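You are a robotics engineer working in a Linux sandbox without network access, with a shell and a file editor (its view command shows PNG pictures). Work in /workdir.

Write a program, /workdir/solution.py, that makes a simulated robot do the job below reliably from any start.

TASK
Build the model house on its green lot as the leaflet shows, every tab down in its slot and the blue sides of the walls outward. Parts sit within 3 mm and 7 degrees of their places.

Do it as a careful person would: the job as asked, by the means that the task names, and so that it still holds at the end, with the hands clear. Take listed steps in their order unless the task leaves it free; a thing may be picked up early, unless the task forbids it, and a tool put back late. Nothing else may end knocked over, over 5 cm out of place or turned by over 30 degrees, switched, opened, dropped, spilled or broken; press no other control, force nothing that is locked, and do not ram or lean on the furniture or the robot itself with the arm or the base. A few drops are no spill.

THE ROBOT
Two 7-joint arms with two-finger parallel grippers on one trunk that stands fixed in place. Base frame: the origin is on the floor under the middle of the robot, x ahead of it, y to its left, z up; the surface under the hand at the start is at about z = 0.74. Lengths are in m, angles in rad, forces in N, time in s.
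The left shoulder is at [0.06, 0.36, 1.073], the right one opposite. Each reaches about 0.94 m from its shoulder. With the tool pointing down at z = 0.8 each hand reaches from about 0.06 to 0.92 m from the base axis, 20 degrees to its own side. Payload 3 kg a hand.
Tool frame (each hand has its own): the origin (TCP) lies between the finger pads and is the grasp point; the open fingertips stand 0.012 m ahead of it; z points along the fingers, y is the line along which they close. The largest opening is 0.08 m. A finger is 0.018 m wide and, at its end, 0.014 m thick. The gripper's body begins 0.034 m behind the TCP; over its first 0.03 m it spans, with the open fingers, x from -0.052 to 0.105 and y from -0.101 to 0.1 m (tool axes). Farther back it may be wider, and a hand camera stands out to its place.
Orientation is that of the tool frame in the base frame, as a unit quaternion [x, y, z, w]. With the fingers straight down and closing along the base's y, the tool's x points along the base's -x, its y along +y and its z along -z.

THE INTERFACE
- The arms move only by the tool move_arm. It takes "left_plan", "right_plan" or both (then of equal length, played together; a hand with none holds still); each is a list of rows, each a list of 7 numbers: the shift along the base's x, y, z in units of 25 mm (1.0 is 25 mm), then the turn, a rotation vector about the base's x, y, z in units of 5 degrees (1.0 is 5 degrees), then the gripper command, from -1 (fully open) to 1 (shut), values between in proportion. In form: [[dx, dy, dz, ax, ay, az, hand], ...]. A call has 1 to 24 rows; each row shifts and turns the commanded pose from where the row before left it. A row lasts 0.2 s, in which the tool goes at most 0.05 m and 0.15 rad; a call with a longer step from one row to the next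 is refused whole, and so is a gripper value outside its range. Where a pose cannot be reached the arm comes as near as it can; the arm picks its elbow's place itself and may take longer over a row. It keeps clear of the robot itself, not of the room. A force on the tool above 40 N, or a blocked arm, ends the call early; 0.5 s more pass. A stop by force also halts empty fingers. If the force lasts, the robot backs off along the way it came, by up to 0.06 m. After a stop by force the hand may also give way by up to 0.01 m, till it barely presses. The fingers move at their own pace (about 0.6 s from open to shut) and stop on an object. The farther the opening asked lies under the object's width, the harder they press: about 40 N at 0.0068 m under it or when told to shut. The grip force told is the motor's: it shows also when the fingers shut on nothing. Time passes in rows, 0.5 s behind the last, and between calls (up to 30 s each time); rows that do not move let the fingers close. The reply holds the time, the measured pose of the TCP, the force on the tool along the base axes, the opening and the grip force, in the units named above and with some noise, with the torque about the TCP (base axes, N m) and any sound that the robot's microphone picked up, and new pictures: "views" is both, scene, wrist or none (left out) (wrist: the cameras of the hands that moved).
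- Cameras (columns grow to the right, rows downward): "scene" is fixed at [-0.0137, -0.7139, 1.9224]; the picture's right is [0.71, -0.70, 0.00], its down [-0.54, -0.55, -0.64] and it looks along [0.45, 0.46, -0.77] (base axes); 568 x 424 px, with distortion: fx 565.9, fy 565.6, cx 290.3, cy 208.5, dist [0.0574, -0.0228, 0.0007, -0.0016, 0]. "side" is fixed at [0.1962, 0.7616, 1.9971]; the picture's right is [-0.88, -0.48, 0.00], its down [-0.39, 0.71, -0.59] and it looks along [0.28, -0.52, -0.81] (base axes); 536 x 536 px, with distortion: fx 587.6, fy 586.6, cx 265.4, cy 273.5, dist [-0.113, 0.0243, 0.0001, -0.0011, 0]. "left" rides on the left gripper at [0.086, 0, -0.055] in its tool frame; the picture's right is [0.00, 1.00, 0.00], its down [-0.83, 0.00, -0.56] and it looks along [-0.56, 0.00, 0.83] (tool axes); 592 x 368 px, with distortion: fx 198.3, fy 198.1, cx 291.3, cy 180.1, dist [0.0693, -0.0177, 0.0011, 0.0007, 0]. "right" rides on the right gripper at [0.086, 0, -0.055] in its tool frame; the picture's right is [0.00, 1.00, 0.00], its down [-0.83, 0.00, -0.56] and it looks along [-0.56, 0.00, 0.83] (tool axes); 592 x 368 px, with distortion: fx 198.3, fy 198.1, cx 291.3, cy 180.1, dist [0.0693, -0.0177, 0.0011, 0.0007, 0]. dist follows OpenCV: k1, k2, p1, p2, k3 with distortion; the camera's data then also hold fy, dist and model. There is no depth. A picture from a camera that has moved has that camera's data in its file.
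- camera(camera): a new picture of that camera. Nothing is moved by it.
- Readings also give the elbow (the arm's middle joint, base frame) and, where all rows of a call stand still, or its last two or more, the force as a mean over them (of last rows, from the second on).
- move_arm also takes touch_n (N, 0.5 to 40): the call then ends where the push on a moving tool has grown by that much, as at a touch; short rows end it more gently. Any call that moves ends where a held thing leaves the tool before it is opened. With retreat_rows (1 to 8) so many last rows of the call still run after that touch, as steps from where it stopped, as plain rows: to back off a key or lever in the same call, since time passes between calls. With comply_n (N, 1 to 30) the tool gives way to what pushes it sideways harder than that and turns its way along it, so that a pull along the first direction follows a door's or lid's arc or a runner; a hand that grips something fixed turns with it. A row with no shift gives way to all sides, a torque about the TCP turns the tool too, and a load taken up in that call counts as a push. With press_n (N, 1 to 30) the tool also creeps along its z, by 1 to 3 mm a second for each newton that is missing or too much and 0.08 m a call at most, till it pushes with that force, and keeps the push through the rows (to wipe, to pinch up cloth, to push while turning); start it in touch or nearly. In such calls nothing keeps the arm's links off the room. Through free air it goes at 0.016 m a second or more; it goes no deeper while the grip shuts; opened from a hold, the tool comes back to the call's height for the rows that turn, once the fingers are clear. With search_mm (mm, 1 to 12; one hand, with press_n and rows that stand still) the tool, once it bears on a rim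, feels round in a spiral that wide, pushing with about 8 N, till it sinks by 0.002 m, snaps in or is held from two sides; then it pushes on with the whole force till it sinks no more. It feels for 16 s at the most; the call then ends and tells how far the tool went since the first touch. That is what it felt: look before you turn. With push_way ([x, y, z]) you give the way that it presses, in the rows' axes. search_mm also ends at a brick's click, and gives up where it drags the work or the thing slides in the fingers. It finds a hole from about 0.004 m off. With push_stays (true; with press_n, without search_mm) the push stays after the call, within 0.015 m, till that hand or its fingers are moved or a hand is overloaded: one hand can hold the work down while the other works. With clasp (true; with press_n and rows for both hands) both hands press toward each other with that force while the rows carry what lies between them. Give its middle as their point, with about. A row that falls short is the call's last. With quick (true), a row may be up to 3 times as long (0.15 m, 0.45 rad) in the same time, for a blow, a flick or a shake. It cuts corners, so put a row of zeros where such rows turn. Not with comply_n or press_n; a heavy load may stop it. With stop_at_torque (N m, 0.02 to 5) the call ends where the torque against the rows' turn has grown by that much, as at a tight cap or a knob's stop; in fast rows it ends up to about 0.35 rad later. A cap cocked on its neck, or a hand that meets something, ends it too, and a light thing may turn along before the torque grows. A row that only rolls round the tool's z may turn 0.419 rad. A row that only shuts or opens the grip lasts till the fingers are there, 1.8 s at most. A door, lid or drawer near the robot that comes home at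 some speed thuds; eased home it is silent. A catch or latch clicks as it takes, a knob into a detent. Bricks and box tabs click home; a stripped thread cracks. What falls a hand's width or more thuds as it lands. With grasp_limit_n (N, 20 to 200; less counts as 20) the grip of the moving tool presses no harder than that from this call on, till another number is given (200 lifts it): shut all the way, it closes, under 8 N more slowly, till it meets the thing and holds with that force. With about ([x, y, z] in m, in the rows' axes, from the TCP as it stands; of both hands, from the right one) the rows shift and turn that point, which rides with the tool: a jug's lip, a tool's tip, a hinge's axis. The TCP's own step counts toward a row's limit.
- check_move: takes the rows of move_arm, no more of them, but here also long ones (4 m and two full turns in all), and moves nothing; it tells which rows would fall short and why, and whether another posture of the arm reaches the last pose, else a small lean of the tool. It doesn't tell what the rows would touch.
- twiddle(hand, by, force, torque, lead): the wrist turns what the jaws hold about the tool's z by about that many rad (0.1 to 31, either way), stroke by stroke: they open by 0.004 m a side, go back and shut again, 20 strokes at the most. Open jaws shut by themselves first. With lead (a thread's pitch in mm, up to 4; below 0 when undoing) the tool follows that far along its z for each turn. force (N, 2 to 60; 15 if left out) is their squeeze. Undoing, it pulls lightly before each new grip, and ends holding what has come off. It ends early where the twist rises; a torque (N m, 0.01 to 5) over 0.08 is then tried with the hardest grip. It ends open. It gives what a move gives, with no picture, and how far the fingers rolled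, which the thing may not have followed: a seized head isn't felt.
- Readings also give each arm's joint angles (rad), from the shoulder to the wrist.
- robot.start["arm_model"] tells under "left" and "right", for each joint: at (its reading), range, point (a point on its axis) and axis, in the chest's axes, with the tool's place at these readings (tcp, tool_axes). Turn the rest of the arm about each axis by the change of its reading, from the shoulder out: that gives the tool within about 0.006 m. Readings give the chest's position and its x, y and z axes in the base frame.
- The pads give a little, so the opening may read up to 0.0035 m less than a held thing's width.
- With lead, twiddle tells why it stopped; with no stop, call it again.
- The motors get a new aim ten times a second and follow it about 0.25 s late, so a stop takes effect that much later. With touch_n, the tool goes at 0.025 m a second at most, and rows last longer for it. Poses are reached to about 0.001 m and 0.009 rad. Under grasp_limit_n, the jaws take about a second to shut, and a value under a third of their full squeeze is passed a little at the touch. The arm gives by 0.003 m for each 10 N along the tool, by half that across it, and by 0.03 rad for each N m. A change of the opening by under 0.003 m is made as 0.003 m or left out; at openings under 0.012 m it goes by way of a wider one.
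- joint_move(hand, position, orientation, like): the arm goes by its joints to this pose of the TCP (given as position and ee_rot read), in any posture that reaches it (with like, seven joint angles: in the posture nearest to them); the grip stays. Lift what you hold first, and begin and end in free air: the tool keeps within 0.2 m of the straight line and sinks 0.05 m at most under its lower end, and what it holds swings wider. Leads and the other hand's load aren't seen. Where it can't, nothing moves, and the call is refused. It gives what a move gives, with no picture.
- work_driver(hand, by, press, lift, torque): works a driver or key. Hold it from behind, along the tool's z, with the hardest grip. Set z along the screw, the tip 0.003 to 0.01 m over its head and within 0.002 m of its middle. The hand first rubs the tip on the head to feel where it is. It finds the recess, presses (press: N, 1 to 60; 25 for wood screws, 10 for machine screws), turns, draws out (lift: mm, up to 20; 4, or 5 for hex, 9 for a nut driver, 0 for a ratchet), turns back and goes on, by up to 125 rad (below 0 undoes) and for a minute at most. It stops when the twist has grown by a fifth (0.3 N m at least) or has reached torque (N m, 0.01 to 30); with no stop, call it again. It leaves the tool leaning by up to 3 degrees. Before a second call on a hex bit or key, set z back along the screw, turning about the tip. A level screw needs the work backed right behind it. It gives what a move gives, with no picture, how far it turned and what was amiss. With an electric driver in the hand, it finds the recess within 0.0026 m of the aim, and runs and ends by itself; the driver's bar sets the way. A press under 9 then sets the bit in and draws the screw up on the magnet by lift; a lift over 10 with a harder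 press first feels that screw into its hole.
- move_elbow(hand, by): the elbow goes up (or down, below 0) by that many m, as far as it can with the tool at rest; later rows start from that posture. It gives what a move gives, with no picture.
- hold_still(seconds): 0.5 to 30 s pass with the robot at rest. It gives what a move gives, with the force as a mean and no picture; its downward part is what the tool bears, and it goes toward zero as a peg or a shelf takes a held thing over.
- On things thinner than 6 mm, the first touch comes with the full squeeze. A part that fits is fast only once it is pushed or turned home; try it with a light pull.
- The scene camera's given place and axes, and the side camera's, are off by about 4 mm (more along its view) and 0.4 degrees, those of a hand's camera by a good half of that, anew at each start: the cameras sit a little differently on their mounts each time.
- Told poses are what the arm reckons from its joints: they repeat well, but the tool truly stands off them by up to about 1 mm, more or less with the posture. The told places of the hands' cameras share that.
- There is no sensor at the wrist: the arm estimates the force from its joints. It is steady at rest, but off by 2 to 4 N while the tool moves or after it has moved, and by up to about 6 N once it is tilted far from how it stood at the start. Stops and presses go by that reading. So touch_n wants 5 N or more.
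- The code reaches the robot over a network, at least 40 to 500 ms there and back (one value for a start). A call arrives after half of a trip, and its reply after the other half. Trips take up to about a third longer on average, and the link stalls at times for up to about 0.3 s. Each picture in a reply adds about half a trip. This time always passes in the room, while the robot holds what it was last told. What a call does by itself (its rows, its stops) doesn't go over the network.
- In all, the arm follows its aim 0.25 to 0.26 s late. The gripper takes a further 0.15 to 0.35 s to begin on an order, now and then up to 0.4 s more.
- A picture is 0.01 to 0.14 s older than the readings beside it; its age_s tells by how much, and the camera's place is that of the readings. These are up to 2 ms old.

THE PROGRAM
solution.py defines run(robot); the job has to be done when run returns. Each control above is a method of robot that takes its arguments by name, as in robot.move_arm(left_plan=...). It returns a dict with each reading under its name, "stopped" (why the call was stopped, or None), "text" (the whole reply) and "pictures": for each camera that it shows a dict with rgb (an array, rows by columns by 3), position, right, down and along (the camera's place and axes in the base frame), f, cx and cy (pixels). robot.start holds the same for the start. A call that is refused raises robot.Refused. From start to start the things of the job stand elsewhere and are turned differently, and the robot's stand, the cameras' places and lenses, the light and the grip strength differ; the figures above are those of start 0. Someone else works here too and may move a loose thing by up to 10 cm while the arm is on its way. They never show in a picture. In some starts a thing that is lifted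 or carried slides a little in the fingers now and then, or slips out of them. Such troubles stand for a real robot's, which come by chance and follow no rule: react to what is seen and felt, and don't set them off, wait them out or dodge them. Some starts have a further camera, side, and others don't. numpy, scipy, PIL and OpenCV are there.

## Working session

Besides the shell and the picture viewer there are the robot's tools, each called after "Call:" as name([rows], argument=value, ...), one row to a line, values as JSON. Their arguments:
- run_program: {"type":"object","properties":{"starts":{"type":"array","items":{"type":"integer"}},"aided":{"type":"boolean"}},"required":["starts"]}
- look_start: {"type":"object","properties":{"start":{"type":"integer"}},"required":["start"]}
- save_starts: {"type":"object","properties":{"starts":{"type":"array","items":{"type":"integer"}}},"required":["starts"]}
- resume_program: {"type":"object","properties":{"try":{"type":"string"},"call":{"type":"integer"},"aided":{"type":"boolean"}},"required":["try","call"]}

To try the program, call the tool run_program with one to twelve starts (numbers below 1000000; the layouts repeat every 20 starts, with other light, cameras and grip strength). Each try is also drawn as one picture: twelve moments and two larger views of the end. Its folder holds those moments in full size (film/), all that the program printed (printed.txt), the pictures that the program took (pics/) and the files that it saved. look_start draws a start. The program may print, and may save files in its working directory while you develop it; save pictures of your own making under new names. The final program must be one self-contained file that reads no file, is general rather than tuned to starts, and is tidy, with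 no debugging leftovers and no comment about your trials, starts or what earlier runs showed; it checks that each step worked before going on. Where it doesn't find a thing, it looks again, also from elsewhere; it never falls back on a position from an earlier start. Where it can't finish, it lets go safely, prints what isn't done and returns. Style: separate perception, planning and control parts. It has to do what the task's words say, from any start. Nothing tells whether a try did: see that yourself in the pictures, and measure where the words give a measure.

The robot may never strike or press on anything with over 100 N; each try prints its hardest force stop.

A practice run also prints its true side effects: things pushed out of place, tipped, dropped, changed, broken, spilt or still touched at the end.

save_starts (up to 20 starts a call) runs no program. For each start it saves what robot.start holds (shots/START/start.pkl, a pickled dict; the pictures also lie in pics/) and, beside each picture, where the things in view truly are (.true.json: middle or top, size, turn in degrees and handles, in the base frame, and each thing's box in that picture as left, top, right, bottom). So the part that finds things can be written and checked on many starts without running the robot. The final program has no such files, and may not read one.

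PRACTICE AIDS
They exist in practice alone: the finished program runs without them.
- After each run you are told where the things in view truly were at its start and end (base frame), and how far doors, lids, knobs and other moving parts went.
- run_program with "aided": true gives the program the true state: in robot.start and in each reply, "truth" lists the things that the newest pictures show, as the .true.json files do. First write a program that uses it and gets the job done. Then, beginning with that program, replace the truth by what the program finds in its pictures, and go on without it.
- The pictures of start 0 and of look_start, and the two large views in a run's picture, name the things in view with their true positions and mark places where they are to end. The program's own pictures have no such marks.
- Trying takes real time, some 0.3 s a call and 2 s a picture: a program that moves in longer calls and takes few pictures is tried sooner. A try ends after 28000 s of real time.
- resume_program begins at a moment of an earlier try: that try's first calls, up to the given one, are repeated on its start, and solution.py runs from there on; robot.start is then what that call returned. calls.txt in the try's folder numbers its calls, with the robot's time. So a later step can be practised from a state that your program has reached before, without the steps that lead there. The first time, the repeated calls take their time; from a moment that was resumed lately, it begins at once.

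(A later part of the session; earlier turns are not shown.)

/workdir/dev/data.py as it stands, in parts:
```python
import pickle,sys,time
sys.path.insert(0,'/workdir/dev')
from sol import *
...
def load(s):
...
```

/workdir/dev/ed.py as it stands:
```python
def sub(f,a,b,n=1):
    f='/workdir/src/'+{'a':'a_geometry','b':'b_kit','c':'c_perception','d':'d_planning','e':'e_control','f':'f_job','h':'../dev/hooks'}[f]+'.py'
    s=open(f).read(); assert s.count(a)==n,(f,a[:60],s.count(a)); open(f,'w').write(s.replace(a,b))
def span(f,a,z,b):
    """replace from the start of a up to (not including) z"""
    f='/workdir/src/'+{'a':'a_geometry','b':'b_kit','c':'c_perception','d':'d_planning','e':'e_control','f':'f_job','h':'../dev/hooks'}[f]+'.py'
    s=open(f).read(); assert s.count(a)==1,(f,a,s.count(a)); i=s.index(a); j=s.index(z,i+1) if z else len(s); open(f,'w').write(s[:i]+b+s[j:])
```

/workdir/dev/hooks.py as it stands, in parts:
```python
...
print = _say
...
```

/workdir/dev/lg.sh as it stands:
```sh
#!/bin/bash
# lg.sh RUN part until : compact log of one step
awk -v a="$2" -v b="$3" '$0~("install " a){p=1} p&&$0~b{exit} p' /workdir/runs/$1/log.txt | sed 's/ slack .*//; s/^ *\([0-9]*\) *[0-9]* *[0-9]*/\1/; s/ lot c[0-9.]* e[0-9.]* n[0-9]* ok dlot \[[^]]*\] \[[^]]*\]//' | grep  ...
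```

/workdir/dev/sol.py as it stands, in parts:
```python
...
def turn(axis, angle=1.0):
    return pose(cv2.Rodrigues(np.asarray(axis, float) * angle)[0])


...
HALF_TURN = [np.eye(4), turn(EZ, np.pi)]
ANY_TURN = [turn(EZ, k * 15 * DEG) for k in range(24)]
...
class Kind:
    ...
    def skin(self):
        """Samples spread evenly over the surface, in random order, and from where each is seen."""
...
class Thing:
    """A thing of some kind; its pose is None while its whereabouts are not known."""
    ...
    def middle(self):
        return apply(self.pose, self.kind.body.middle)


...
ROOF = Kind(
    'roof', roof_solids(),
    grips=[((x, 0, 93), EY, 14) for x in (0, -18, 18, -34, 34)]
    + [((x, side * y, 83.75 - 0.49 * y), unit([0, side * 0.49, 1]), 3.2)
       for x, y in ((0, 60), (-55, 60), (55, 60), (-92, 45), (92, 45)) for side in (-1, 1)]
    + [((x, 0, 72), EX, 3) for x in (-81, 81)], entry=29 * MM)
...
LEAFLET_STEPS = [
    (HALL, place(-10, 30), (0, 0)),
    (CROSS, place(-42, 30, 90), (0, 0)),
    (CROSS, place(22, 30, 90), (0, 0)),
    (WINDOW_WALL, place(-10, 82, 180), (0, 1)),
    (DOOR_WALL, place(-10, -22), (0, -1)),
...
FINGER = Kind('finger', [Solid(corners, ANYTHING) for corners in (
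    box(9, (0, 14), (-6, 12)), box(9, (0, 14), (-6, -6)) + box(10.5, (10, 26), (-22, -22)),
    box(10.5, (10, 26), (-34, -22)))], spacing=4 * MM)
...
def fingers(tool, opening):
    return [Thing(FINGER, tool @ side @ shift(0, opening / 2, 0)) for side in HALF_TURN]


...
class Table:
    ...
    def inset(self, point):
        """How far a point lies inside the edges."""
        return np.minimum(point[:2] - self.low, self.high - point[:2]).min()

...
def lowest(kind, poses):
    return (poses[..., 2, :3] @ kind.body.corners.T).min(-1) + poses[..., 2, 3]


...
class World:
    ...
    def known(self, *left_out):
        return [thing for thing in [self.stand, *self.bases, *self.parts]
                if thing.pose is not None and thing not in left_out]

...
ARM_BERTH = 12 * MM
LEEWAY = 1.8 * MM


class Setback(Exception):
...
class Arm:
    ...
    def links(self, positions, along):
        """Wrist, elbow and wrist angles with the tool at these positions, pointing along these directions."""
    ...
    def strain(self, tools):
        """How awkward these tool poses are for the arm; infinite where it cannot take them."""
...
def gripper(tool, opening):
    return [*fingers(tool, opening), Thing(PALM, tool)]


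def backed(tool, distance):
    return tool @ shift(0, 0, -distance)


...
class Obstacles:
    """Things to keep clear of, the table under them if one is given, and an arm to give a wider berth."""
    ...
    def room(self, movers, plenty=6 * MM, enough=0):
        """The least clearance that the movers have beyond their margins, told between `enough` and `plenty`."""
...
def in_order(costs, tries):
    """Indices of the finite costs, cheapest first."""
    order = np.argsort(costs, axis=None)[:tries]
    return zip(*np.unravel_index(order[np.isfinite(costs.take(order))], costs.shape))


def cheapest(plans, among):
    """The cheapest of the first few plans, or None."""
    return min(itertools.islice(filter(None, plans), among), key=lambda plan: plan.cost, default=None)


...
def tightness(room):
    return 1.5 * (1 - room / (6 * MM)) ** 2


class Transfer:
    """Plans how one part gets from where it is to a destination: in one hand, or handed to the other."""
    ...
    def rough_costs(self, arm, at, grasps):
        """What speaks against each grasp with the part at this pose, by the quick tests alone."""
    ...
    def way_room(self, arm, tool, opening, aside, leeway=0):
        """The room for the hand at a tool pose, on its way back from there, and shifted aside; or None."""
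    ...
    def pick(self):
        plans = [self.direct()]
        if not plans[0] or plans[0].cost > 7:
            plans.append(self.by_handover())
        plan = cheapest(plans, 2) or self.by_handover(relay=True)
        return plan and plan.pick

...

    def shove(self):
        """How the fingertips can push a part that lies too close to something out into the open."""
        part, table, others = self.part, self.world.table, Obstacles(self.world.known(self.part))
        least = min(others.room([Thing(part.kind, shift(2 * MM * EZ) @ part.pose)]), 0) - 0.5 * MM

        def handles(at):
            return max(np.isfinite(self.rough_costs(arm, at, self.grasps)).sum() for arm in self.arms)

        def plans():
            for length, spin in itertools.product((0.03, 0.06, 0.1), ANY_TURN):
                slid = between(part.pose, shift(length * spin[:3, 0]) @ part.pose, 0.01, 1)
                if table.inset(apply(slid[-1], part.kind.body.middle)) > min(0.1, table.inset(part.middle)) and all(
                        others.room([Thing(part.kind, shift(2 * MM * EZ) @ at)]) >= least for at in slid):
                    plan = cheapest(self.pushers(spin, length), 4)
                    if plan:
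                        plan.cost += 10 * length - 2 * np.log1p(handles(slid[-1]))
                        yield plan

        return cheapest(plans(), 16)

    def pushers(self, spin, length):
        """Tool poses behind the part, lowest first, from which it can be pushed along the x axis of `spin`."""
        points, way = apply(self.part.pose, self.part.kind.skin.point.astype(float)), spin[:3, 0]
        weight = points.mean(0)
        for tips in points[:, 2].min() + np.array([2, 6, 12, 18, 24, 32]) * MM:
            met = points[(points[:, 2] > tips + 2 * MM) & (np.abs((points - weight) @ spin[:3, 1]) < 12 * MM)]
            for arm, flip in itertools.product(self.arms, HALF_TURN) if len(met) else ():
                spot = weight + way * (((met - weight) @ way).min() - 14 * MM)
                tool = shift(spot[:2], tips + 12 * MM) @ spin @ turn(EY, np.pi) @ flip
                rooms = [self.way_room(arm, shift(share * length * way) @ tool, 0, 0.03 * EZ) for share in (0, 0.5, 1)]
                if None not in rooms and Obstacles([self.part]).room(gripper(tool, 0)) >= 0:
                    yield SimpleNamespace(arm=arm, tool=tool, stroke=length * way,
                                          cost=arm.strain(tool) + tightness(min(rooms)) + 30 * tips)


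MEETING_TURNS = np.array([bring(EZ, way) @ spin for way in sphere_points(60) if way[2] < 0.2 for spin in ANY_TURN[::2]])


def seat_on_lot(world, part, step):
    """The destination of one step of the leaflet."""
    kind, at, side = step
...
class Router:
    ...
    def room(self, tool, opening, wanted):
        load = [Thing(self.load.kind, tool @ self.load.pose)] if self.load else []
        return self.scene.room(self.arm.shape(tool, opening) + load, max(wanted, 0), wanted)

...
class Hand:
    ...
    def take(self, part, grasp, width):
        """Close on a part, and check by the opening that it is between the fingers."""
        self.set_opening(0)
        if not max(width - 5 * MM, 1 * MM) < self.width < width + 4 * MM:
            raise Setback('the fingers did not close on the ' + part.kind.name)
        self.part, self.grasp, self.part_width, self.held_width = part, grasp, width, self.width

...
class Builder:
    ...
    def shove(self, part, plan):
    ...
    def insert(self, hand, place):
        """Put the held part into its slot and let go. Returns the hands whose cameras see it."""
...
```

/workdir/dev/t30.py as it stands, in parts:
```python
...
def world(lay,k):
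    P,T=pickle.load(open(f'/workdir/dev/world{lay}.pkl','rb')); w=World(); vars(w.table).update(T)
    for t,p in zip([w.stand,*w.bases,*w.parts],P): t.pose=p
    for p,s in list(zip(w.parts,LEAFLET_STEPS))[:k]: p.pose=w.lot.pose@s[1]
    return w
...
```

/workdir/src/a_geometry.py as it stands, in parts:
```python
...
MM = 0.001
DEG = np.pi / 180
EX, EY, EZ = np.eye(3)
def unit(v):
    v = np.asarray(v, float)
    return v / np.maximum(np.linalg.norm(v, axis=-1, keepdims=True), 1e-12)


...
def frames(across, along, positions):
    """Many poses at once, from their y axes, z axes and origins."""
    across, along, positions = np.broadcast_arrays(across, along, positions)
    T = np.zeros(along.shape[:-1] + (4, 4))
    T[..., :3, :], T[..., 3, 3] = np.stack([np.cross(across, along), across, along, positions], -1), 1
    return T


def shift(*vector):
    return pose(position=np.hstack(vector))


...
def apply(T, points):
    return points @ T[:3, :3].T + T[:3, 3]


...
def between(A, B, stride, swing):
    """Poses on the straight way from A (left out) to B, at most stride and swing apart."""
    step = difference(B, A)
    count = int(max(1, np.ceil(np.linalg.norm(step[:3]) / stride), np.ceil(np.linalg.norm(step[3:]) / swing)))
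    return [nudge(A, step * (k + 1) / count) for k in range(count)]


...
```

```bash
cd /workdir && cat > /tmp/e1.py <<'E'
import sys; sys.path.insert(0,'/workdir/dev')
from ed import *
span('d','    def shove(self):','MEETING_TURNS = ','''    def shove(self):
        """How the fingertips can push a part that is hemmed in or too far away to where it is easier to take."""
        part, table, others = self.part, self.world.table, Obstacles(self.world.known(self.part))
        least = min(others.room([Thing(part.kind, shift(2 * MM * EZ) @ part.pose)]), 0) - 0.5 * MM

        def ease(at):
            return 2 * np.log1p(max(np.isfinite(self.rough_costs(arm, at, self.grasps)).sum() for arm in self.arms))

        strokes = np.array([length * spin[:3, 0] for length in (0.03, 0.06, 0.1) for spin in ANY_TURN])
        gains = np.array([ease(shift(stroke) @ part.pose) for stroke in strokes]) - ease(part.pose)
        costs = np.where(gains > 0.2, 10 * np.linalg.norm(strokes, axis=1) - gains, np.inf)

        def plans():
            for k, in in_order(costs, len(costs)):
                slid = between(part.pose, shift(strokes[k]) @ part.pose, 0.01, 1)
                if table.inset(apply(slid[-1], part.kind.body.middle)) > min(0.1, table.inset(part.middle)) and all(
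                        others.room([Thing(part.kind, shift(2 * MM * EZ) @ at)]) >= least for at in slid):
                    plan = cheapest(self.pushers(strokes[k]), 12)
                    if plan:
                        plan.cost += costs[k]
                        yield plan

        return cheapest(plans(), 6)

    def pushers(self, stroke):
        """Tool poses behind the part, upright and low ones first, from which shut fingers can push it by this stroke."""
        points, way = apply(self.part.pose, self.part.kind.skin.point.astype(float)), unit(stroke)
        weight, across, stroke = points.mean(0), np.cross(EZ, way), stroke + STAND_OFF * way
        in_line, itself = points[np.abs((points - weight) @ across) < 12 * MM], Obstacles([self.part])
        for lean, tips in itertools.product(np.array([0, 20, 40]) * DEG, np.array([2, 6, 12, 18, 24, 30, 37]) * MM):
            level = points[:, 2].min() + tips
            if not (in_line[:, 2] > level + 2 * MM).any():
                continue
            behind = frames(-across, -np.cos(lean) * EZ - np.sin(lean) * way, weight)
            behind[2, 3] += level - lowest(FINGER, behind)
            ahead = (in_line[in_line[:, 2] > level - 1 * MM] - behind[:3, 3]) @ behind[:3, 0] - FINGER.body.high[0]
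            behind = shift((ahead.min() / np.cos(lean) - STAND_OFF) * way) @ behind
            for arm, tool in itertools.product(self.arms, behind @ HALF_TURN):
                rooms = list(itertools.takewhile(lambda room: room is not None, (
                    self.way_room(arm, shift(share * stroke) @ tool, 0, 0.03 * EZ) for share in (0, 0.5, 1))))
                if len(rooms) == 3 and all(itself.room(gripper(backed(tool, back), 0)) >= 0 for back in (0, 0.02)):
                    yield SimpleNamespace(arm=arm, tool=tool, stroke=stroke,
                                          cost=arm.strain(tool) + tightness(min(rooms)) + 20 * tips + lean)


''')
sub('d','LEEWAY = 1.8 * MM\n','LEEWAY = 1.8 * MM\nSTAND_OFF = 6 * MM\n')
E
python3 /tmp/e1.py; grep -n "def frames" -A12 src/a_geometry.py; grep -h "did not get\|SAY" runs/012_start*/log.txt | sed 's/^ *[0-9]* *[0-9]* *[0-9]* *//' | sort | uniq -c | sort -rn; cat dev/build.sh dev/data.py
```

```text
44:def frames(across, along, positions):
45-    """Many poses at once, from their y axes, z axes and origins."""
46-    across, along, positions = np.broadcast_arrays(across, along, positions)
47-    T = np.zeros(along.shape[:-1] + (4, 4))
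48-    T[..., :3, :], T[..., 3, 3] = np.stack([np.cross(across, along), across, along, positions], -1), 1
49-    return T
50-
51-
52-def shift(*vector):
53-    return pose(position=np.hstack(vector))
54-
55-
56-def turn(axis, angle=1.0):
     24 SAY setback: there was no room to take the roof
     10 SAY the house is built
      5 recover Setback('the right hand did not get where it was sent')
      5 SAY setback: the right hand did not get where it was sent
      3 SAY setback: the window wall or the lot has shifted
      2 recover Setback('the left hand did not get where it was sent')
      2 SAY stopped: there was no room to take the roof
      2 SAY setback: there was no room to take the fence
      2 SAY setback: there was no room to take the cypress
      2 SAY setback: the sign has to be taken anew
      2 SAY setback: the left hand did not get where it was sent
      2 SAY setback: the fence is not seen to be seated
      2 SAY setback: the cherry tree or the lot has shifted
      2 SAY not done: roof, cherry tree, cypress, cypress, sign, fence
      1 SAY setback: the window wall does not go in as it is held
      1 SAY setback: the roof slipped out of the fingers
      1 SAY setback: the porch has to be taken anew
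      1 SAY setback: the gable slipped out of the fingers
      1 SAY setback: the fence does not go in as it is held
      1 SAY setback: the cypress slipped out of the fingers
      1 SAY setback: the cypress or the lot has shifted
      1 SAY setback: the cypress has shifted in the fingers
      1 SAY setback: the cross wall or the lot has shifted
      1 SAY setback: the cherry tree slipped out of the fingers
      1 SAY setback: the cherry tree is not seen where it was
      1 SAY setback: the cherry tree is not seen to be seated
      1 SAY setback: the cherry tree does not go in as it is held
#!/bin/bash
cd /workdir; cat src/[a-z]_*.py > dev/sol.py
[ "$1" = "final" ] && cp dev/sol.py solution.py
[ "$1" = "dev" ] && cat dev/sol.py dev/hooks.py > solution.py
exit 0
import pickle,sys,time
sys.path.insert(0,'/workdir/dev')
from sol import *
import sol
np.set_printoptions(precision=2,suppress=True,linewidth=170)
KINDS=[LOT,HALL,CROSS,CROSS,WINDOW_WALL,DOOR_WALL,GABLE,GABLE,FENCE,CHIMNEY,PORCH,CYPRESS,CYPRESS,CHERRY,SIGN,ROOF]
def tool_of(rd,h): return pose(Rotation.from_quat(rd[h+'_ee_rot']).as_matrix(),rd[h+'_position'])
def load(s):
    TT,AM,L=pickle.load(open(f'/workdir/runs/007_start{s}/log.pkl','rb'))
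    eyes={h:Eye() for h in('left','right')}; V=[]; table=Table()
    for tag,h,rd,p in L:
        p=dict(p); p['rgb']=cv2.imdecode(p['rgb'],1); o='left' if h=='right' else 'right'
        parts=fingers(tool_of(rd,h),rd[h+'_gripper_width'])+fingers(tool_of(rd,o),.08)+[Thing(PALM,tool_of(rd,o))]
        v=View(eyes[h],p,parts,[],table); v.tag=tag; v.hand=h; V.append(v)
    table.find_edges(V[:8]); things=[]
    for k,t in zip(KINDS,TT):
        R=turn(EZ,t['yaw']*DEG); T=shift(t['centre'])@R@shift(-k.body.middle); th=Thing(k,T); th.truth=t; things.append(th)
    return eyes,V,things
def overlay(v,things,scale=1,box=None):
    v.expect([]); c=v.backdrop.copy().draw([t for t in things if t.pose is not None],v.camera)
    im=cv2.resize(v.rgb[:,:,::-1],None,fx=scale,fy=scale,interpolation=cv2.INTER_CUBIC)
    for t in things:
        if t.pose is None: continue
        e=match_edges(v,t,c,2)
        if e is None: continue
        px=v.pixels(apply(inverse(v.camera),e.point))
        for p,m,s in zip(px,e.miss,e.sure):
            q=((p+.5)*scale-.5).round().astype(int)
            if 0<=q[0]<im.shape[1] and 0<=q[1]<im.shape[0]: im[q[1],q[0]]=(0,255,255) if abs(m)<1 and s>.5 else (0,0,255)
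    if box is not None:
        c=(v.pixels(apply(inverse(v.camera),box[0]))*scale); im=cv2.getRectSubPix(im,box[1],tuple(np.round(c)+(np.array(box[1])%2==0)*.5))
    return im[::-1,::-1].copy()
def sheet(ims,cols,name='/workdir/v/a.png'):
    ims=list(ims)
    while len(ims)%cols: ims.append(ims[0]*0)
    cv2.imwrite(name,np.vstack([np.hstack(ims[i:i+cols]) for i in range(0,len(ims),cols)]))
def rectify(v,T,xr,yr,res,grid=10,ax=(0,1),off=0):
    a=np.arange(xr[0],xr[1],res); b=np.arange(yr[1],yr[0],-res); A,B=np.meshgrid(a,b); X=np.full(A.shape+(3,),off*MM); X[...,ax[0]]=A*MM; X[...,ax[1]]=B*MM
    p=v.pixels(apply(inverse(v.camera)@T,X)).astype(np.float32); im=cv2.remap(v.rgb,p,None,cv2.INTER_CUBIC)[:,:,::-1].copy()
    if grid:
        ov=im.copy()
        for g in range(int(np.ceil(xr[0]/grid))*grid,int(xr[1]),grid):
            x=int(round((g-xr[0])/res)); cv2.line(ov,(x,0),(x,im.shape[0]),(0,255,255),1)
            if g%(2*grid)==0: cv2.putText(im,str(g),(x+1,12),0,0.4,(0,0,255),1)
        for g in range(int(np.ceil(yr[0]/grid))*grid,int(yr[1]),grid):
            y=int(round((yr[1]-g)/res)); cv2.line(ov,(0,y),(im.shape[1],y),(0,255,255),1)
            if g%(2*grid)==0: cv2.putText(im,str(g),(1,y-1),0,0.4,(0,0,255),1)
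        im=cv2.addWeighted(im,0.75,ov,0.25,0)
    return im
def calibrate(eyes,V,things):
    lot=things[0]; W=V[:14]
    for v in W: v.expect([t for t in things[1:] if t.truth['tilt']<5])
    m={e:Freedom(np.eye(4),(2,2,4),.35) for e in eyes.values()}
    adjust({lot:Freedom(lot.pose,(5,5,2),(.1,.1,3))},W,(6,5,4,3,2,2),{v:Freedom(np.eye(4),.3,.08) for v in W},m)
    return m
def load_world(s):
    P,T=pickle.load(open(f'/workdir/dev/world{s}.pkl','rb')); w=World(); vars(w.table).update(T)
    for t,p in zip([w.stand,*w.bases,*w.parts],P): t.pose=p
    return w
```

```bash
cd /workdir && dev/build.sh && cd dev && (timeout 560 python3 - <<'E'
from see import *
import time
run='012_start12'
f=f'/tmp/{run}.states'
print(os.path.exists(f))
from t30 import world,arms
for lay,x,y,yaw in [(0,.883,-.354,90),(3,.887,-.482,80),(5,.95,-.3,100),(6,.98,-.45,90),(7,.93,-.15,60),(8,.9,-.6,70)]:
    w=world(lay,9); p=w.parts[9]; T=shift(x,y,0)@turn(EZ,yaw*DEG); T[2,3]=w.table.height-lowest(ROOF,T); p.pose=T
    if Obstacles(w.known(p)).room([p],.05)<0: print('overlap',[(t.kind.name) for t in w.known(p) if Obstacles([t]).room([p],.05)<0])
    for n in range(4):
        t0=time.time(); t=Transfer(w,arms,p,seat_on_lot(w,p,LEAFLET_STEPS[9]),[])
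        if t.pick(): print(lay,'pick',p.middle.round(3),'%.0fs'%(time.time()-t0)); break
        s=t.shove()
        if not s: print(lay,'NONE'); break
        print(lay,s.arm.name,s.stroke*1e3,'lean %.0f'%(np.arccos(-s.tool[2,2])/DEG),'tips %.0f'%((lowest(FINGER,s.tool)-w.table.height)*1e3),'gap %.1f'%(1e3*Obstacles([p]).room(fingers(s.tool,0),.05)),'%.0fs'%(time.time()-t0),flush=True)
        p.pose=shift(s.stroke-STAND_OFF*unit(s.stroke))@p.pose
E
)
```

```text
False
0 right [-66.   0.   0.] lean 20 tips 37 gap 4.5 1s
0 pick [ 0.82 -0.35  0.77] 0s
3 right [-57.16  33.     0.  ] lean 40 tips 30 gap 1.0 1s
3 pick [ 0.83 -0.45  0.76] 0s
5 NONE
overlap ['leaflet']
6 NONE
7 NONE
8 NONE
```

```bash
cd /workdir && grep -h -B6 "SAY setback: the [a-z]* hand did not get" runs/012_start*/log.txt | cut -c1-170 | grep -v "^--" | sed 's/ slack .*//' | awk '{ $2=""; $3=""; print }' | head -60
```

```text
246   feel right - left [0.1 0.5 2.5] [-0.1 0.1 0.2] F[-0.6 0.2 6.2] w41.3
249   fit_in_hand c2.1 e0.88 n4899 ok in tool [ 0.3 0. -0.1] [ 0. 0.2 -0. ] ERR[ 0.2 0.5 -1. ]
249   fit_with_lot part c2.1 e0.87 n4887 ok lot c2.8 e0.95 n64687 ok dlot [-0.1 -0. 0.2] [-0. -0. 0.] seat [-0.2 -0.3 -0.6] [ 0.3 -0.1 0.2]
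253   fit_with_lot part c2.3 e0.86 n3285 ok lot c2.6 e0.97 n47205 ok dlot [ 0.1 -0.1 -0.2] [ 0. 0. -0.] seat [-0.1 -0. -0.1] [-0.1 -0.1 0.2]
253   install chimney
253   locate chimney
254   SAY setback: the left hand did not get where it was sent
254   recover Setback('the left hand did not get where it was sent')
254   install chimney
254   locate chimney
255   SAY setback: the left hand did not get where it was sent
185   feel left - left [ 0.2 -0.4 -0.1] [-0.1 0.1 -0. ] F[ 0.9 -0.6 2.9] w15.1
186   feel left - left [-0.2 -0. -0. ] [-0.1 0.1 -0. ] F[ 0.8 -1. 1.9] w15.1
187   take w5.8 F[ 0.8 -0.3 1.5]
188   feel left - left [ 0.1 0. -0.6] [0. 0. 0.] F[ 1.2 0.4 -0.4] w5.8
188   place left tilt0 k0 c0.1
188   insert left
191   SAY setback: the right hand did not get where it was sent
191   recover Setback('the right hand did not get where it was sent')
191   install door wall
191   place left tilt0 k0 c0.1
191   insert left
194   SAY setback: the right hand did not get where it was sent
194   recover Setback('the right hand did not get where it was sent')
194   install door wall
194   place left tilt0 k0 c0.1
194   insert left
197   SAY setback: the right hand did not get where it was sent
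197   recover Setback('the right hand did not get where it was sent')
197   install door wall
197   place left tilt0 k0 c0.1
197   insert left
200   SAY setback: the right hand did not get where it was sent
200   recover Setback('the right hand did not get where it was sent')
200   install door wall
200   place left tilt0 k0 c0.1
200   insert left
203   SAY setback: the right hand did not get where it was sent
```

```bash
cd /workdir/dev && (timeout 560 python3 - <<'E'
from t30 import *
for lay,x,y,yaw in [(5,.95,-.3,100),(7,.93,-.15,60),(8,.9,-.6,70),(2,.95,-.4,90)]:
    w=world(lay,9); p=w.parts[9]; T=shift(x,y,0)@turn(EZ,yaw*DEG); T[2,3]=w.table.height-lowest(ROOF,T); p.pose=T
    print(lay,[(t.kind.name,round(Obstacles([t]).room([p],.15),3)) for t in w.known(p) if Obstacles([t]).room([p],.15)<.12],w.stand.middle,w.table.low,w.table.high)
    t=Transfer(w,arms,p,seat_on_lot(w,p,LEAFLET_STEPS[9]),[])
    for L in (0,.03,.06,.1):
        print(L,max(np.isfinite(t.rough_costs(a,shift(-L,0,0)@T,t.grasps)).sum() for a in arms), L and len(list(t.pushers(np.array([-L,0,0])))))
    for lean in (20,40,55):
        tool=frames(EY,-np.cos(lean*DEG)*EZ+np.sin(lean*DEG)*EX,np.array([x+.02,y,w.table.height+.048]))
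        print(lean,[(arms[1].strain(tool@h),arms[1].links(tool[:3,3],tool[:3,2]).spare, t.way_room(arms[1],tool@h,0,.03*EZ)) for h in HALF_TURN])
E
)
```

```text
5 [('leaflet', np.float64(0.086)), ('lot', np.float64(0.084)), ('cherry tree', np.float64(0.04))] [1.13 0.11 0.87] [ 0.28 -0.6 ] [1.1 0.7]
0 4 0
0.03 18 0
0.06 24 0
0.1 162 0
20 [(array(inf), np.float64(-0.049048555128150984), None), (array(inf), np.float64(-0.049048555128150984), None)]
40 [(array(inf), np.float64(-0.015709637253290887), None), (array(inf), np.float64(-0.015709637253290887), None)]
55 [(array(inf), np.float64(-0.016862662256500238), None), (array(inf), np.float64(-0.016862662256500238), None)]
7 [('leaflet', np.float64(0.043)), ('lot', np.float64(0.065))] [1.04 0.22 0.87] [ 0.28 -0.55] [1.1  0.75]
0 17 0
0.03 64 0
0.06 115 0
0.1 164 0
20 [(array(inf), np.float64(-0.05283880588516232), None), (array(inf), np.float64(-0.05283880588516232), None)]
40 [(array(inf), np.float64(-0.01964565851921818), None), (array(inf), np.float64(-0.01964565851921818), None)]
55 [(array(inf), np.float64(-0.0165342866312157), None), (array(inf), np.float64(-0.0165342866312157), None)]
8 [('strip', np.float64(0.059))] [ 1.13 -0.13  0.87] [ 0.28 -0.69] [1.1  0.59]
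0 18 0
0.03 26 0
0.06 36 0
0.1 243 0
20 [(array(inf), np.float64(-0.03203905436466681), None), (array(inf), np.float64(-0.03203905436466681), None)]
40 [(array(inf), np.float64(0.0006412861964342209), None), (array(inf), np.float64(0.0006412861964342209), None)]
55 [(array(inf), np.float64(-0.0038916103546713376), None), (array(inf), np.float64(-0.0038916103546713376), None)]
2 [('sign', np.float64(0.065))] [1.05 0.13 0.87] [ 0.28 -0.55] [1.1  0.75]
0 2 0
0.03 21 0
0.06 32 0
0.1 164 0
20 [(array(inf), np.float64(-0.04779511491112898), None), (array(inf), np.float64(-0.04779511491112898), None)]
40 [(array(inf), np.float64(-0.01441084268020254), None), (array(inf), np.float64(-0.01441084268020254), None)]
55 [(array(inf), np.float64(-0.015121325538512309), None), (array(inf), np.float64(-0.015121325538512309), None)]
```

```bash
cd /workdir && grep -h -A2 " absent " runs/012_start*/log.txt | cut -c1-150 | head -40; ls runs/012_start0
```

```text
 120   271   48   absent ['rack']
 120   271   48   search rack v1 c-2.4 e0.68 n918 BAD at [658. 379. 748.] z[ -0.   0. 100.] 
 120   271   49   fit_in_hand c2.4 e0.97 n2197 ok in tool [0.6 0.2 0.6] [-0.   0.2  0.1] ERR[0.7 0.5 0.1]
--
 306   718   72   absent ['rack']
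 306   718   72   search rack v2 c0.5 e0.48 n182 BAD at [677. 414. 750.] z[ -0.   0. 100.] 
 306   718   72   search roof v2 c2.8 e0.79 n59269 ok at [ 775. -380.  766.] z[ -0.  -0. 100.] ERR[-0.4 -1.5  2.3]
--
 517  1159  126   absent ['rack']
 517  1159  127   search rack v2 c0.6 e0.93 n573 ok at [703. 472. 748.] z[ -0.   0. 100.] 
 517  1159  127   fit_in_hand c2.3 e0.64 n6046 ok in tool [-1.8 -0.  -0.9] [ 0.  -0.7 -0. ] ERR[ 0.1  0.7 -1. ]
--
 302   670   70   absent ['rack']
 302   670   70   search rack v2 c1.0 e0.87 n898 ok at [682. 388. 747.] z[ -0.   0. 100.] 
 302   670   70   search roof v2 c2.7 e0.87 n52588 ok at [ 836. -312.  765.] z[ -1.   0. 100.] ERR[-0.7 -0.5  0.6]
--
 317   698   71   absent ['rack']
 317   698   71   search rack v2 c1.3 e0.84 n839 ok at [681. 388. 747.] z[ -0.   0. 100.] 
 317   698   72   search roof v2 c2.4 e0.83 n22386 ok at [ 834. -311.  764.] z[ -0.   0. 100.] ERR[ 0.1  0.7 -0.2]
 320   707   72   absent ['rack']
 320   707   72   search rack v3 c1.3 e0.84 n839 ok at [681. 388. 747.] z[ -0.   0. 100.] 
 320   707   72   search roof v3 c2.7 e0.81 n55124 ok at [ 834. -312.  764.] z[ -0.   0. 100.] ERR[-0.   0.5 -0.1]
--
 325   718   73   absent ['rack']
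 325   718   73   search rack v2 c1.3 e0.86 n1464 ok at [682. 387. 747.] z[ -0.   0. 100.] 
 325   718   73   search roof v2 c2.5 e0.84 n54756 ok at [ 834. -311.  764.] z[ -1.   0. 100.] ERR[-0.4  0.8  0.3]
--
 325   708   72   absent ['rack']
 325   708   72   search rack v2 c0.5 e0.76 n250 ok at [766. 396. 748.] z[ -0.   0. 100.] 
 325   708   72   search roof v2 c2.7 e0.77 n57751 ok at [ 852. -280.  765.] z[ -0.   1. 100.] ERR[0.3 0.2 1.2]
--
 112   236   27   absent ['cypress']
 112   236   27   absent ['cypress']
 112   236   28   search cypress v2 c0.7 e0.58 n175 ok at [ 551. -321.  753.] z[  1. 100.  -1.] ERR[ 2.2  1.8 -0.1]
 112   236   28   fit_in_hand c1.7 e0.88 n3760 ok in tool [-0.7 -0.2 -0.1] [ 0.  -0.3 -0. ] ERR[ 0.4 -0.7  0.3]
--
 376   782   80   absent ['cypress']
 376   782   80   absent ['cypress']
 376   782   81   search cypress v2 c2.2 e0.79 n182 ok at [ 916. -303.  753.] z[ 87.  48. -13.] ERR[ -9.5 -11.    0.1]
 376   782   82   search cherry tree v2 c2.7 e0.87 n3454 ok at [ 540. -507.  773.] z[ -0.   0. 100.] ERR[ 0.7 -0.6 -0.7]
calls.txt
film
film.png
log.txt
pics
printed.txt
rec.pkl
solution.py
```

```bash
cd /workdir/dev && cat replay.py | head -40; cat > jumps.py <<'E'
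"""jumps.py RUN..: true positions of things which changed while no hand was near"""
import sys,pickle,numpy as np
for run in sys.argv[1:]:
    f=open(f'/workdir/runs/{run}/rec.pkl','rb'); last={}; n=-1; hands=[]
    while True:
        try: name,k,r=pickle.load(f)
        except Exception: break
        n+=1
        if 'left_position' in r and name!='camera': hands.append((n,np.array([r['left_position'],r['right_position']])))
        for t in r.get('truth') or []:
            if 'centre' not in t: continue
            key=t.get('id',t['name']); c=np.array(t['centre'])
            if sum(u['name']==t['name'] for u in r['truth'])>1 and 'id' not in t: continue
            if key in last and np.linalg.norm(c-last[key][1])>.012:
                near=min([np.linalg.norm(h-last[key][1],axis=1).min() for m,h in hands if m>=last[key][0]-3] or [1])
                if near>.11: print(run,last[key][0],n,t['name'],last[key][1].round(3),c.round(3),'near %.2f'%near)
            last[key]=n,c
E
python3 jumps.py $(ls ../runs | grep ^012) | grep -v "cross\|gable\|cypress" | head -30
```

```text
"""replay.py RUN: replays a recorded try through the current sources; use replay(run, stop_at) from scripts."""
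import os,sys,pickle,types
os.environ['OMP_NUM_THREADS']=os.environ['OPENBLAS_NUM_THREADS']='1'
import cv2,numpy as np
class Stop(BaseException): pass
def records(run):
    f=open(f'/workdir/runs/{run}/rec.pkl','rb')
    while True:
        try: name,k,r=pickle.load(f)
        except EOFError: return
        r.setdefault('text','')
        for p in r["pictures"].values(): p["rgb"]=cv2.imdecode(p["rgb"],1)
        yield name,k,r
class Fake:
    class Refused(Exception): pass
    def __init__(s,run,stop): s.it=records(run); s.start=next(s.it)[2]; s.n=0; s.stop=stop
    def __getattr__(s,name):
        def call(**k):
            s.n+=1
            if s.n>s.stop: raise Stop
            n,kk,r=next(s.it,(None,)*3)
            if n!=name or set(kk)!=set(k): print('DIVERGED at',s.n,n,name); raise Stop
            return r
        return call
def module(run,own=True):
    m=types.ModuleType('m'); src=open(f'/workdir/runs/{run}/solution.py').read() if own else open('/workdir/dev/sol.py').read()+open('/workdir/dev/hooks.py').read()
    exec(compile(src,f'/workdir/runs/{run}/solution.py' if own else 'sol','exec'),m.__dict__); return m
def replay(m,run,stop=10**9,log=None):
    try: m.run(Fake(run,stop),log or open(os.devnull,'w'))
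    except Stop: pass
    return m._S.builder
if __name__=='__main__':
    replay(module(sys.argv[1],len(sys.argv)<3),sys.argv[1],log=sys.stdout)
```

```bash
cd /workdir && grep -c "cypress.*BAD\|BAD.*cypress" runs/012_start*/log.txt; for r in $(ls runs | grep ^012); do n=$(dev/lg.sh $r cypress "install.sign" | grep -c BAD); echo $r $n; done
```

```text
runs/012_start0/log.txt:0
runs/012_start10/log.txt:0
runs/012_start11/log.txt:0
runs/012_start12/log.txt:0
runs/012_start13/log.txt:0
runs/012_start15/log.txt:0
runs/012_start19/log.txt:0
runs/012_start2/log.txt:0
runs/012_start3/log.txt:0
runs/012_start5/log.txt:0
runs/012_start6/log.txt:0
runs/012_start8/log.txt:0
012_start0 0
012_start10 0
012_start11 14
012_start12 0
012_start13 0
012_start15 0
012_start19 0
012_start2 5
012_start3 0
012_start5 1
012_start6 0
012_start8 9
```

```bash
cd /workdir && dev/lg.sh 012_start11 cypress "install.sign" | cut -c1-135 | head -90
```

```text
393 install cypress
402   search cypress v2 c2.6 e0.71 n3514 ok at [ 663. -488.  753.] z[-11. -99.   0.] ERR[-0.4 -1.5 -0.2]
402  pick right tilt30 g[-9.   2.4 41.4] o35
402  pick_up cypress
405   confirm True c2.8 e0.69 n1979 ok [-0.   0.2  0.1] [ 0.  -0.   0.1] ERR[-0.3 -1.3 -0. ]
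408   take w24.8 F[ 1.  -0.7 -0.8]
409  place right tilt60 k0 c3.5
409  insert right
413   post_observer d(tool) [-129.  200.  -30.]
415   fit_in_hand c2.7 e0.71 n2708 ok in tool [-0.2 -0.   0. ] [ 0.   0.2 -0. ] ERR[ 0.3 -0.3  1.1]
415   fit_with_lot part c2.6 e0.63 n2709 ok seat [-15.1  -0.7  21. ] [0.2 0.6 0. ]
417    feel right TOUCH left [-0.2 -0.3  8.5] [-0.3 -0.3 -0.1] F[1.1 0.4 1.4] w24.8
421   fit_in_hand c2.7 e0.73 n2764 ok in tool [ 0.9 -0.   0.4] [-0. -0. -0.] ERR[0.2 0.7 0.2]
421   fit_with_lot part c2.6 e0.60 n2705 ok seat [-0.2  0.1 -0.4] [ 0.1  0.1 -0. ]
425  fit_with_lot part c2.6 e0.83 n3077 ok seat [ 0.2 -0.5 -0.8] [-0.8 -0.3 -0. ]
425 install cypress
433   search cypress v2 c2.7 e0.85 n3528 ok at [ 752. -109.  753.] z[100.   0.   0.] ERR[ 0.5 -0.  -0.2]
433  pick right tilt4 g[-2.   3.5 26. ] o35
433  pick_up cypress
437   confirm True c2.7 e0.85 n2764 ok [-0.1 -0.   0. ] [-0.  0.  0.] ERR[ 0.4 -0.1 -0.2]
440   take w24.6 F[0.8 0.7 0.1]
441  place NONE
441  hand_over right
447   fit_in_hand c-0.1 e0.86 n4284 BAD in tool [0. 0. 0.] [0. 0. 0.] ERR[-1.   1.  -0.5]
450   take w24.3 F[ 0.8 -0.3  1.1]
453  place left tilt15 k8 c1.4
453  insert left
456   post_observer d(tool) [  74. -234.  141.]
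458   fit_in_hand c1.7 e0.51 n3921 BAD in tool [ 0.6 -0.   3.3] [0.  0.8 0. ] ERR[-1.  -0.7  2.2]
458   fit_with_lot part c1.7 e0.51 n3938 BAD seat [ 8.6  9.4 19.1] [-1.6  0.4  0. ]
464   fit_in_hand c1.3 e0.52 n1796 BAD in tool [-0.6  0.   0.1] [-0.  -0.5 -0. ] ERR[-1.2 -0.4  1.3]
464   fit_with_lot part c1.4 e0.53 n1727 BAD seat [-1.4 -0.3  1. ] [0.2 0.2 0. ]
467   fit_in_hand c1.7 e0.45 n2702 BAD in tool [-0.3 -0.   0.1] [-0.  -0.2 -0. ] ERR[-0.6 -0.5  1.9]
467   fit_with_lot part c1.8 e0.44 n2688 BAD seat [-0.3 -0.6 17.9] [0.2 0.1 0. ]
470   fit_in_hand c1.9 e0.54 n3886 BAD in tool [1.2 0.  0.6] [-0.   0.7 -0. ] ERR[-0.4 -0.5  1.6]
470   fit_with_lot part c1.9 e0.54 n3863 BAD seat [ 7.  10.5 19.6] [-1.   0.2 -0. ]
472    feel left TOUCH left [0.3 0.1 4.5] [-0.  0.  0.] F[-1.5  1.1  0.8] w22.1
476   fit_in_hand c1.4 e0.51 n1778 BAD in tool [-0.8  0.  -0.2] [ 0.  -0.6  0. ] ERR[-0.3 -0.1  1.2]
476   fit_with_lot part c1.5 e0.48 n1737 BAD seat [-1.  -0.4  1.1] [0.1 0.  0. ]
479   fit_in_hand c1.8 e0.47 n2883 BAD in tool [-0.   0.  -0.3] [ 0.  -0.1  0. ] ERR[-0.7 -0.   1.9]
479   fit_with_lot part c1.9 e0.45 n2852 BAD seat [-0.4 -0.2 20. ] [ 0.3 -0.1  0. ]
482   fit_in_hand c2.1 e0.63 n3664 ok in tool [ 0.  -0.2  4. ] [0.1 0.5 0. ] ERR[-0.1 -0.5 -1.8]
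482   fit_with_lot part c2.0 e0.59 n3829 ok seat [ 7.  10.3 19.5] [-1.1  0.1  0. ]
487   fit_in_hand c1.7 e0.56 n1700 BAD in tool [-0.1  0.  -0.8] [ 0.  -0.2  0. ] ERR[-0.6 -0.2 -0. ]
487   fit_with_lot part c1.7 e0.58 n1685 ok seat [-0.6 -0.3  0.6] [-0.1 -0.1  0. ]
491  fit_with_lot part c1.5 e0.85 n1698 ok seat [-0.  -0.   0.3] [ 0.  0. -0.]
```

```bash
cd /workdir/dev && timeout 570 python3 see.py 012_start11 3 380 380 held 447 458 464 482
```

```text
setback: the cherry tree or the lot has shifted
the house is built
calls 562 sim 1214 cpu 109
```

View /workdir/v/a.png

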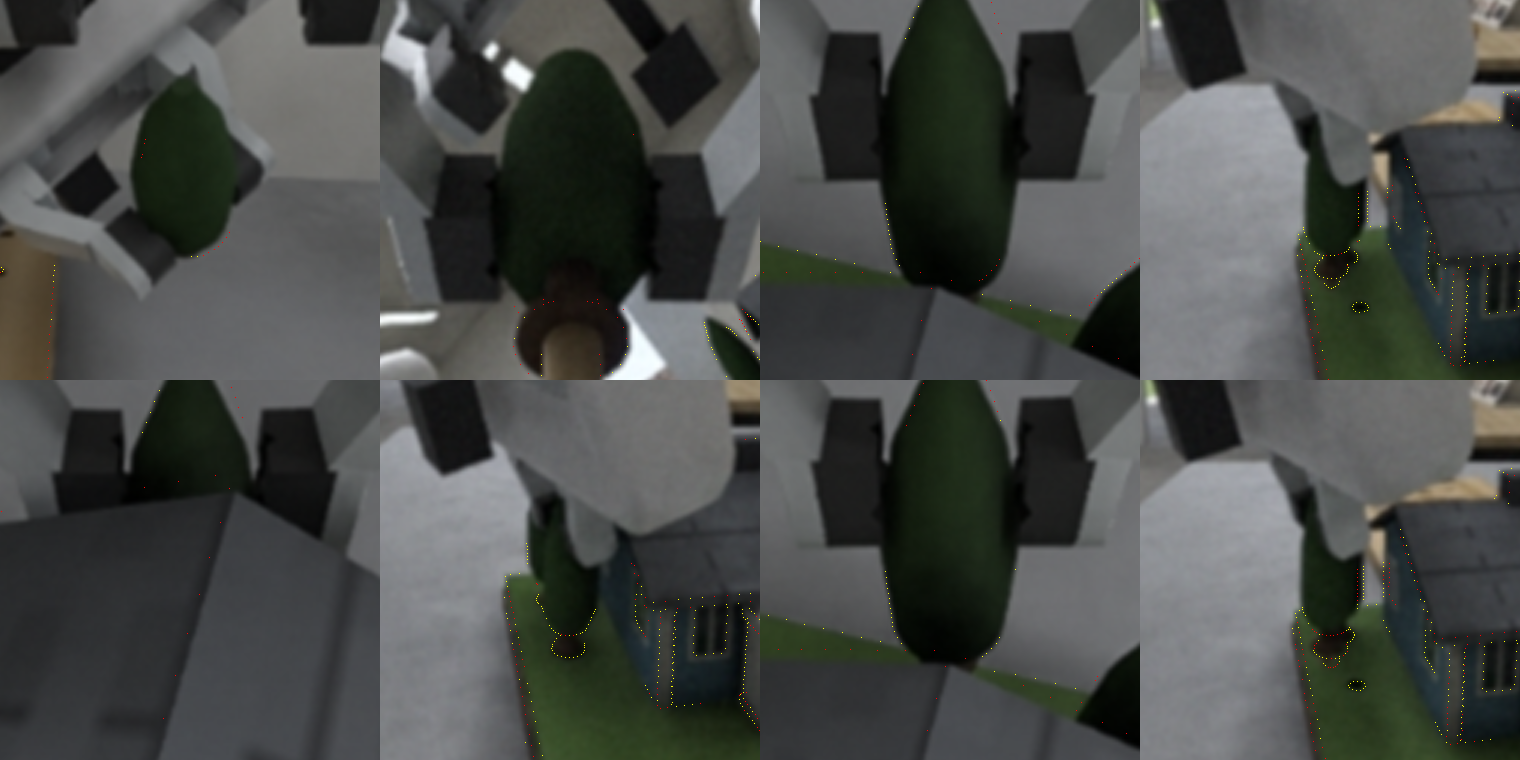

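```bash
cd /workdir/dev && cat bench.py; ls /tmp/*.states; cat par.sh; cat stats.py | head -30
```

```text
"""bench.py make RUN.. : caches the in-hand sights and the after-release checks of runs in /tmp/bench/"""
from see import *
import re
def cases(run):
    out=[]; held=False
    for l in open(f'/workdir/runs/{run}/log.txt'):
        m=re.match(r'\s*(\d+)\s+\d+\s+\d+ (\s*)(\w+)',l)
        if m and m[3]=='fit_in_hand': out.append(('hand',int(m[1])))
        if m and m[3]=='fit_with_lot' and len(m[2])==1 and held: out.append(('seat',int(m[1])))
        if m and m[3]=='fit_in_hand': held=True
        elif m and m[3] in('install','SAY') or m and m[3]=='fit_with_lot' and len(m[2])==1: held=False
    return out
if __name__=='__main__':
  os.makedirs('/tmp/bench',exist_ok=True)
  for run in sys.argv[1:]:
    S=states(run,0); C=dict((n,k) for k,n in cases(run)); rd=None; pics=[]
    for i,(name,k,r) in enumerate(records(run)):
        if i==0: start={a:b for a,b in r.items() if a!='pictures'}
        if name!='camera': rd=r; pics=[]
        else: pics=pics[-1:]+[(k['camera'],r['pictures'][k['camera']],r.get('truth') or [])]
        if i in C and i-1 in S and len(pics)==2: pickle.dump((C[i],S[i-1],start,rd,pics),open(f'/tmp/bench/{run}_{i:04d}.pkl','wb'))
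/tmp/011_start0.states
/tmp/011_start15.states
/tmp/011_start3.states
/tmp/011_start6.states
/tmp/012_start11.states
/tmp/012_start13.states
/tmp/012_start15.states
/tmp/012_start2.states
/tmp/012_start8.states
#!/bin/bash
# par.sh script args... : splits args over 2 procs
export OMP_NUM_THREADS=1 OPENBLAS_NUM_THREADS=1
s=$1; shift; a=("$@"); n=$(( (${#a[@]}+1)/2 ))
python $s ${a[@]:0:$n} > /tmp/a.txt 2>&1 & python $s ${a[@]:$n} > /tmp/b.txt 2>&1; wait; cat /tmp/a.txt /tmp/b.txt
"""stats.py RUNPREFIX: per kind: installs, lowers, presses, handovers, worst fits"""
import sys,glob,re,collections
C=collections.defaultdict(collections.Counter); E=collections.defaultdict(list); T=collections.Counter()
for f in sorted(sum([glob.glob('/workdir/runs/%s_*/log.txt'%a) for a in sys.argv[1:]],[])):
    k=None; seen=set(); s=f.split('start')[1].split('/')[0]
    for l in open(f):
        b=l[16:].strip(); w=b.split()[0] if b else ''
        if w=='install': k=b[8:]
        if w=='mend': k=None
        if w=='inspect' and b!='inspect []': print(s,b)
        if w=='STOPPED' and 'left the tool' not in b: print(s,b[:150])
        if not k: continue
        if w in('lower','press','hand_over','put_down','shove','grope','pick_up','insert','winding','hunt'): C[k][w]+=1
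        if w=='feel' and 'TOUCH' in b: C[k]['touch']+=1
        if w in('fit_in_hand','confirm','search'):
            m=re.search(r' e([\d.]+) ',b)
            if m and (w!='search' or k in b): E[k,w].append(float(m[1]))
        if 'BAD' in b and w!='search': C[k]['BAD']+=1
for k,c in C.items(): print('%-12s'%k,' '.join('%s%d'%x for x in sorted(c.items())),'|',' '.join('%s %.2f/%.2f'%(w[:6],min(E[k,w]),sorted(E[k,w])[len(E[k,w])//2]) for w in('search','confirm','fit_in_hand') if E[k,w]))
```

```bash
cd /workdir/dev && ls /tmp/bench | wc -l; grep -l "tmp/bench" *.py; rm -f /tmp/bench/011*; timeout 570 ./par.sh bench.py 012_start11 012_start13 012_start15 012_start0 012_start2 012_start8 012_start5 | tail -3; ls /tmp/bench | wc -l; cat $(grep -l "tmp/bench" *.py | grep -v bench.py | tail -1)
```

```text
252
bench.py
t23.py
t24.py
t26.py
t27.py
setback: the sign has to be taken anew
the house is built
calls 607 sim 1368 cpu 118
388
from t23 import *
from collections import defaultdict
C=defaultdict(list); rng=np.random.default_rng(0); L=[]
for f in sorted(glob.glob('/tmp/bench/*')):
    kind,w,V=case(f)
    if w.placed>10 and rng.random()<.75 or w.held and w.held.kind is DOOR_WALL: continue
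    for v in V:
        v.expect(w.known()); b=v.backdrop; m=v.inland&(b.nearness<100)&(b.nearness>2.2)
        m&=cv2.erode(m.astype(np.uint8),np.ones((3,3),np.uint8))>0
        col=colour_of(np.log(v.rgb.astype(np.float32)+DARK_FLOOR)-v.table_colour)
        for p in np.unique(b.paint[m]):
            k=m&(b.paint==p)
            if k.sum()>150 and p: i=rng.integers(k.sum(),size=100); C[p].append(np.c_[col[k][i],COLOUR_ODDS[p,v.code[k][i]]])
names='ANYTHING TABLE WHITE BLUE GLASS RED WOOD FLOOR LAWN SOIL SLOT SLATE PINK LEAF BARK PAPER BRICK'.split()
pickle.dump(C,open('/tmp/cols.pkl','wb'))
np.set_printoptions(precision=2)
for p in sorted(C):
    A=np.vstack(C[p]); bad=A[A[:,3]<.3]; frac=np.array([(c[:,3]<0).mean() for c in C[p]])
    print(names[p],len(C[p]),'miss %.2f'%(A[:,3]<.3).mean(),'views>45%% %.2f'%(frac>.45).mean(),'med',np.median(A[:,:3],0),'bad',len(bad) and np.percentile(bad[:,:3],[20,50,80],axis=0).T.round(2).tolist())
```

```bash
cd /workdir/dev && cat t23.py; cat t24.py | head -30
```

```text
from data import *
import glob
np.set_printoptions(precision=1,suppress=True,linewidth=200)
def tool_of(r,h): return pose(Rotation.from_quat(r[h+'_ee_rot']).as_matrix(), r[h+'_position'])
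def case(f):
    kind,S,start,rd,pics=pickle.load(open(f,'rb')); w=World(); vars(w.table).update(S['table'])
    for t,p in zip([w.stand,*w.bases,*w.parts],S['poses']): t.pose=p
    eyes={}; w.held=None; A={h:Arm(h,start) for h in('left','right')}
    for name,mount,col,part,grasp,pw,tool,width in S['hands']:
        e=eyes[name]=Eye(); e.mount,e.table_colour=mount,col
        if part is not None: w.held,w.tool,w.hand,w.grasp=w.parts[part],tool,name,grasp
    V=[]
    for h,p,tr in pics:
        o='left' if h=='right' else 'right'
        V.append(View(eyes[h],p,fingers(tool_of(rd,h),rd[h+'_gripper_width'])+A[o].shape(tool_of(rd,o),rd[o+'_gripper_width'],np.array(rd[o+'_joint angles'])),w.known(),w.table))
    w.truth=pics[0][2]+pics[1][2]; w.placed=S['placed']; w.first=pics[0][0]
    return kind,w,V
def err(w,p):
    def tr(t):
        c=[x for x in w.truth if t.kind.name.split()[0] in x['name']]
        return min(c,key=lambda x:np.linalg.norm(t.middle-x['centre'])) if c else None
    a,b=tr(p),tr(w.lot)
    if a is None or b is None: return None
    return np.r_[(p.middle-a['centre']-(w.lot.middle+[0,0,.0003]-b['centre']))*1e3, np.arccos(min(1,p.pose[2,2]))/DEG-a['tilt']]
def fmt(f): return 'c%.1f e%.2f n%.0f'%(f.colour,f.edges,f.covered)
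if __name__=='__main__':
    part,of=int(sys.argv[1]),2; rng=np.random.default_rng(1); E=[]; slide=float(sys.argv[2]); nb=0
    for f in sorted(glob.glob('/tmp/bench/*'))[part::of]:
        kind,w,V=case(f)
        if kind!='hand' or w.held is None or w.first!=w.hand or distance_between(w.held.pose,w.lot.pose)>.2: continue
        p=w.held
        if p.kind is CYPRESS and rng.random()<.6: continue
        if slide:
            x,z,a=rng.normal(size=3)*slide; p.pose=w.tool@shift(x*MM,0,z*MM)@turn(EY,a*DEG)@inverse(w.tool)@p.pose
        ok=w.fit_in_hand(p,w.tool,V).good and w.fit_with_lot(p,held_freedom(w.tool),V)[1].good; e=err(w,p)
        if e is None: continue
        for v in V: v.expect(w.known(p))
        j=judge(p,V); bad=not ok or np.abs(e[:3]).max()>1.8 or abs(e[3])>1.8; nb+=bad
        if bad: print(f[15:-4],p.kind.name,ok,e,fmt(j))
        else: E.append(np.r_[e,j.edges*10])
    print(len(E),'good',nb,'bad; rms',np.sqrt(np.mean(np.square(E),0)).round(2).tolist())
from t23 import *
ims=[]; sc=float(sys.argv[1])
for n in sys.argv[2:]:
    kind,w,V=case('/tmp/bench/011_start%s.pkl'%n); p=w.held
    ok=w.fit_in_hand(p,w.tool,V,True); print(n,ok,err(w,p))
    for k,v in enumerate(V):
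        v.rgb=(255*(v.rgb/255.)**.6).astype(np.uint8)
        ims.append(overlay(v,w.known(w.stand),sc*(1,1.8)[k],(p.middle,(800,420))))
sheet(ims,2)
```

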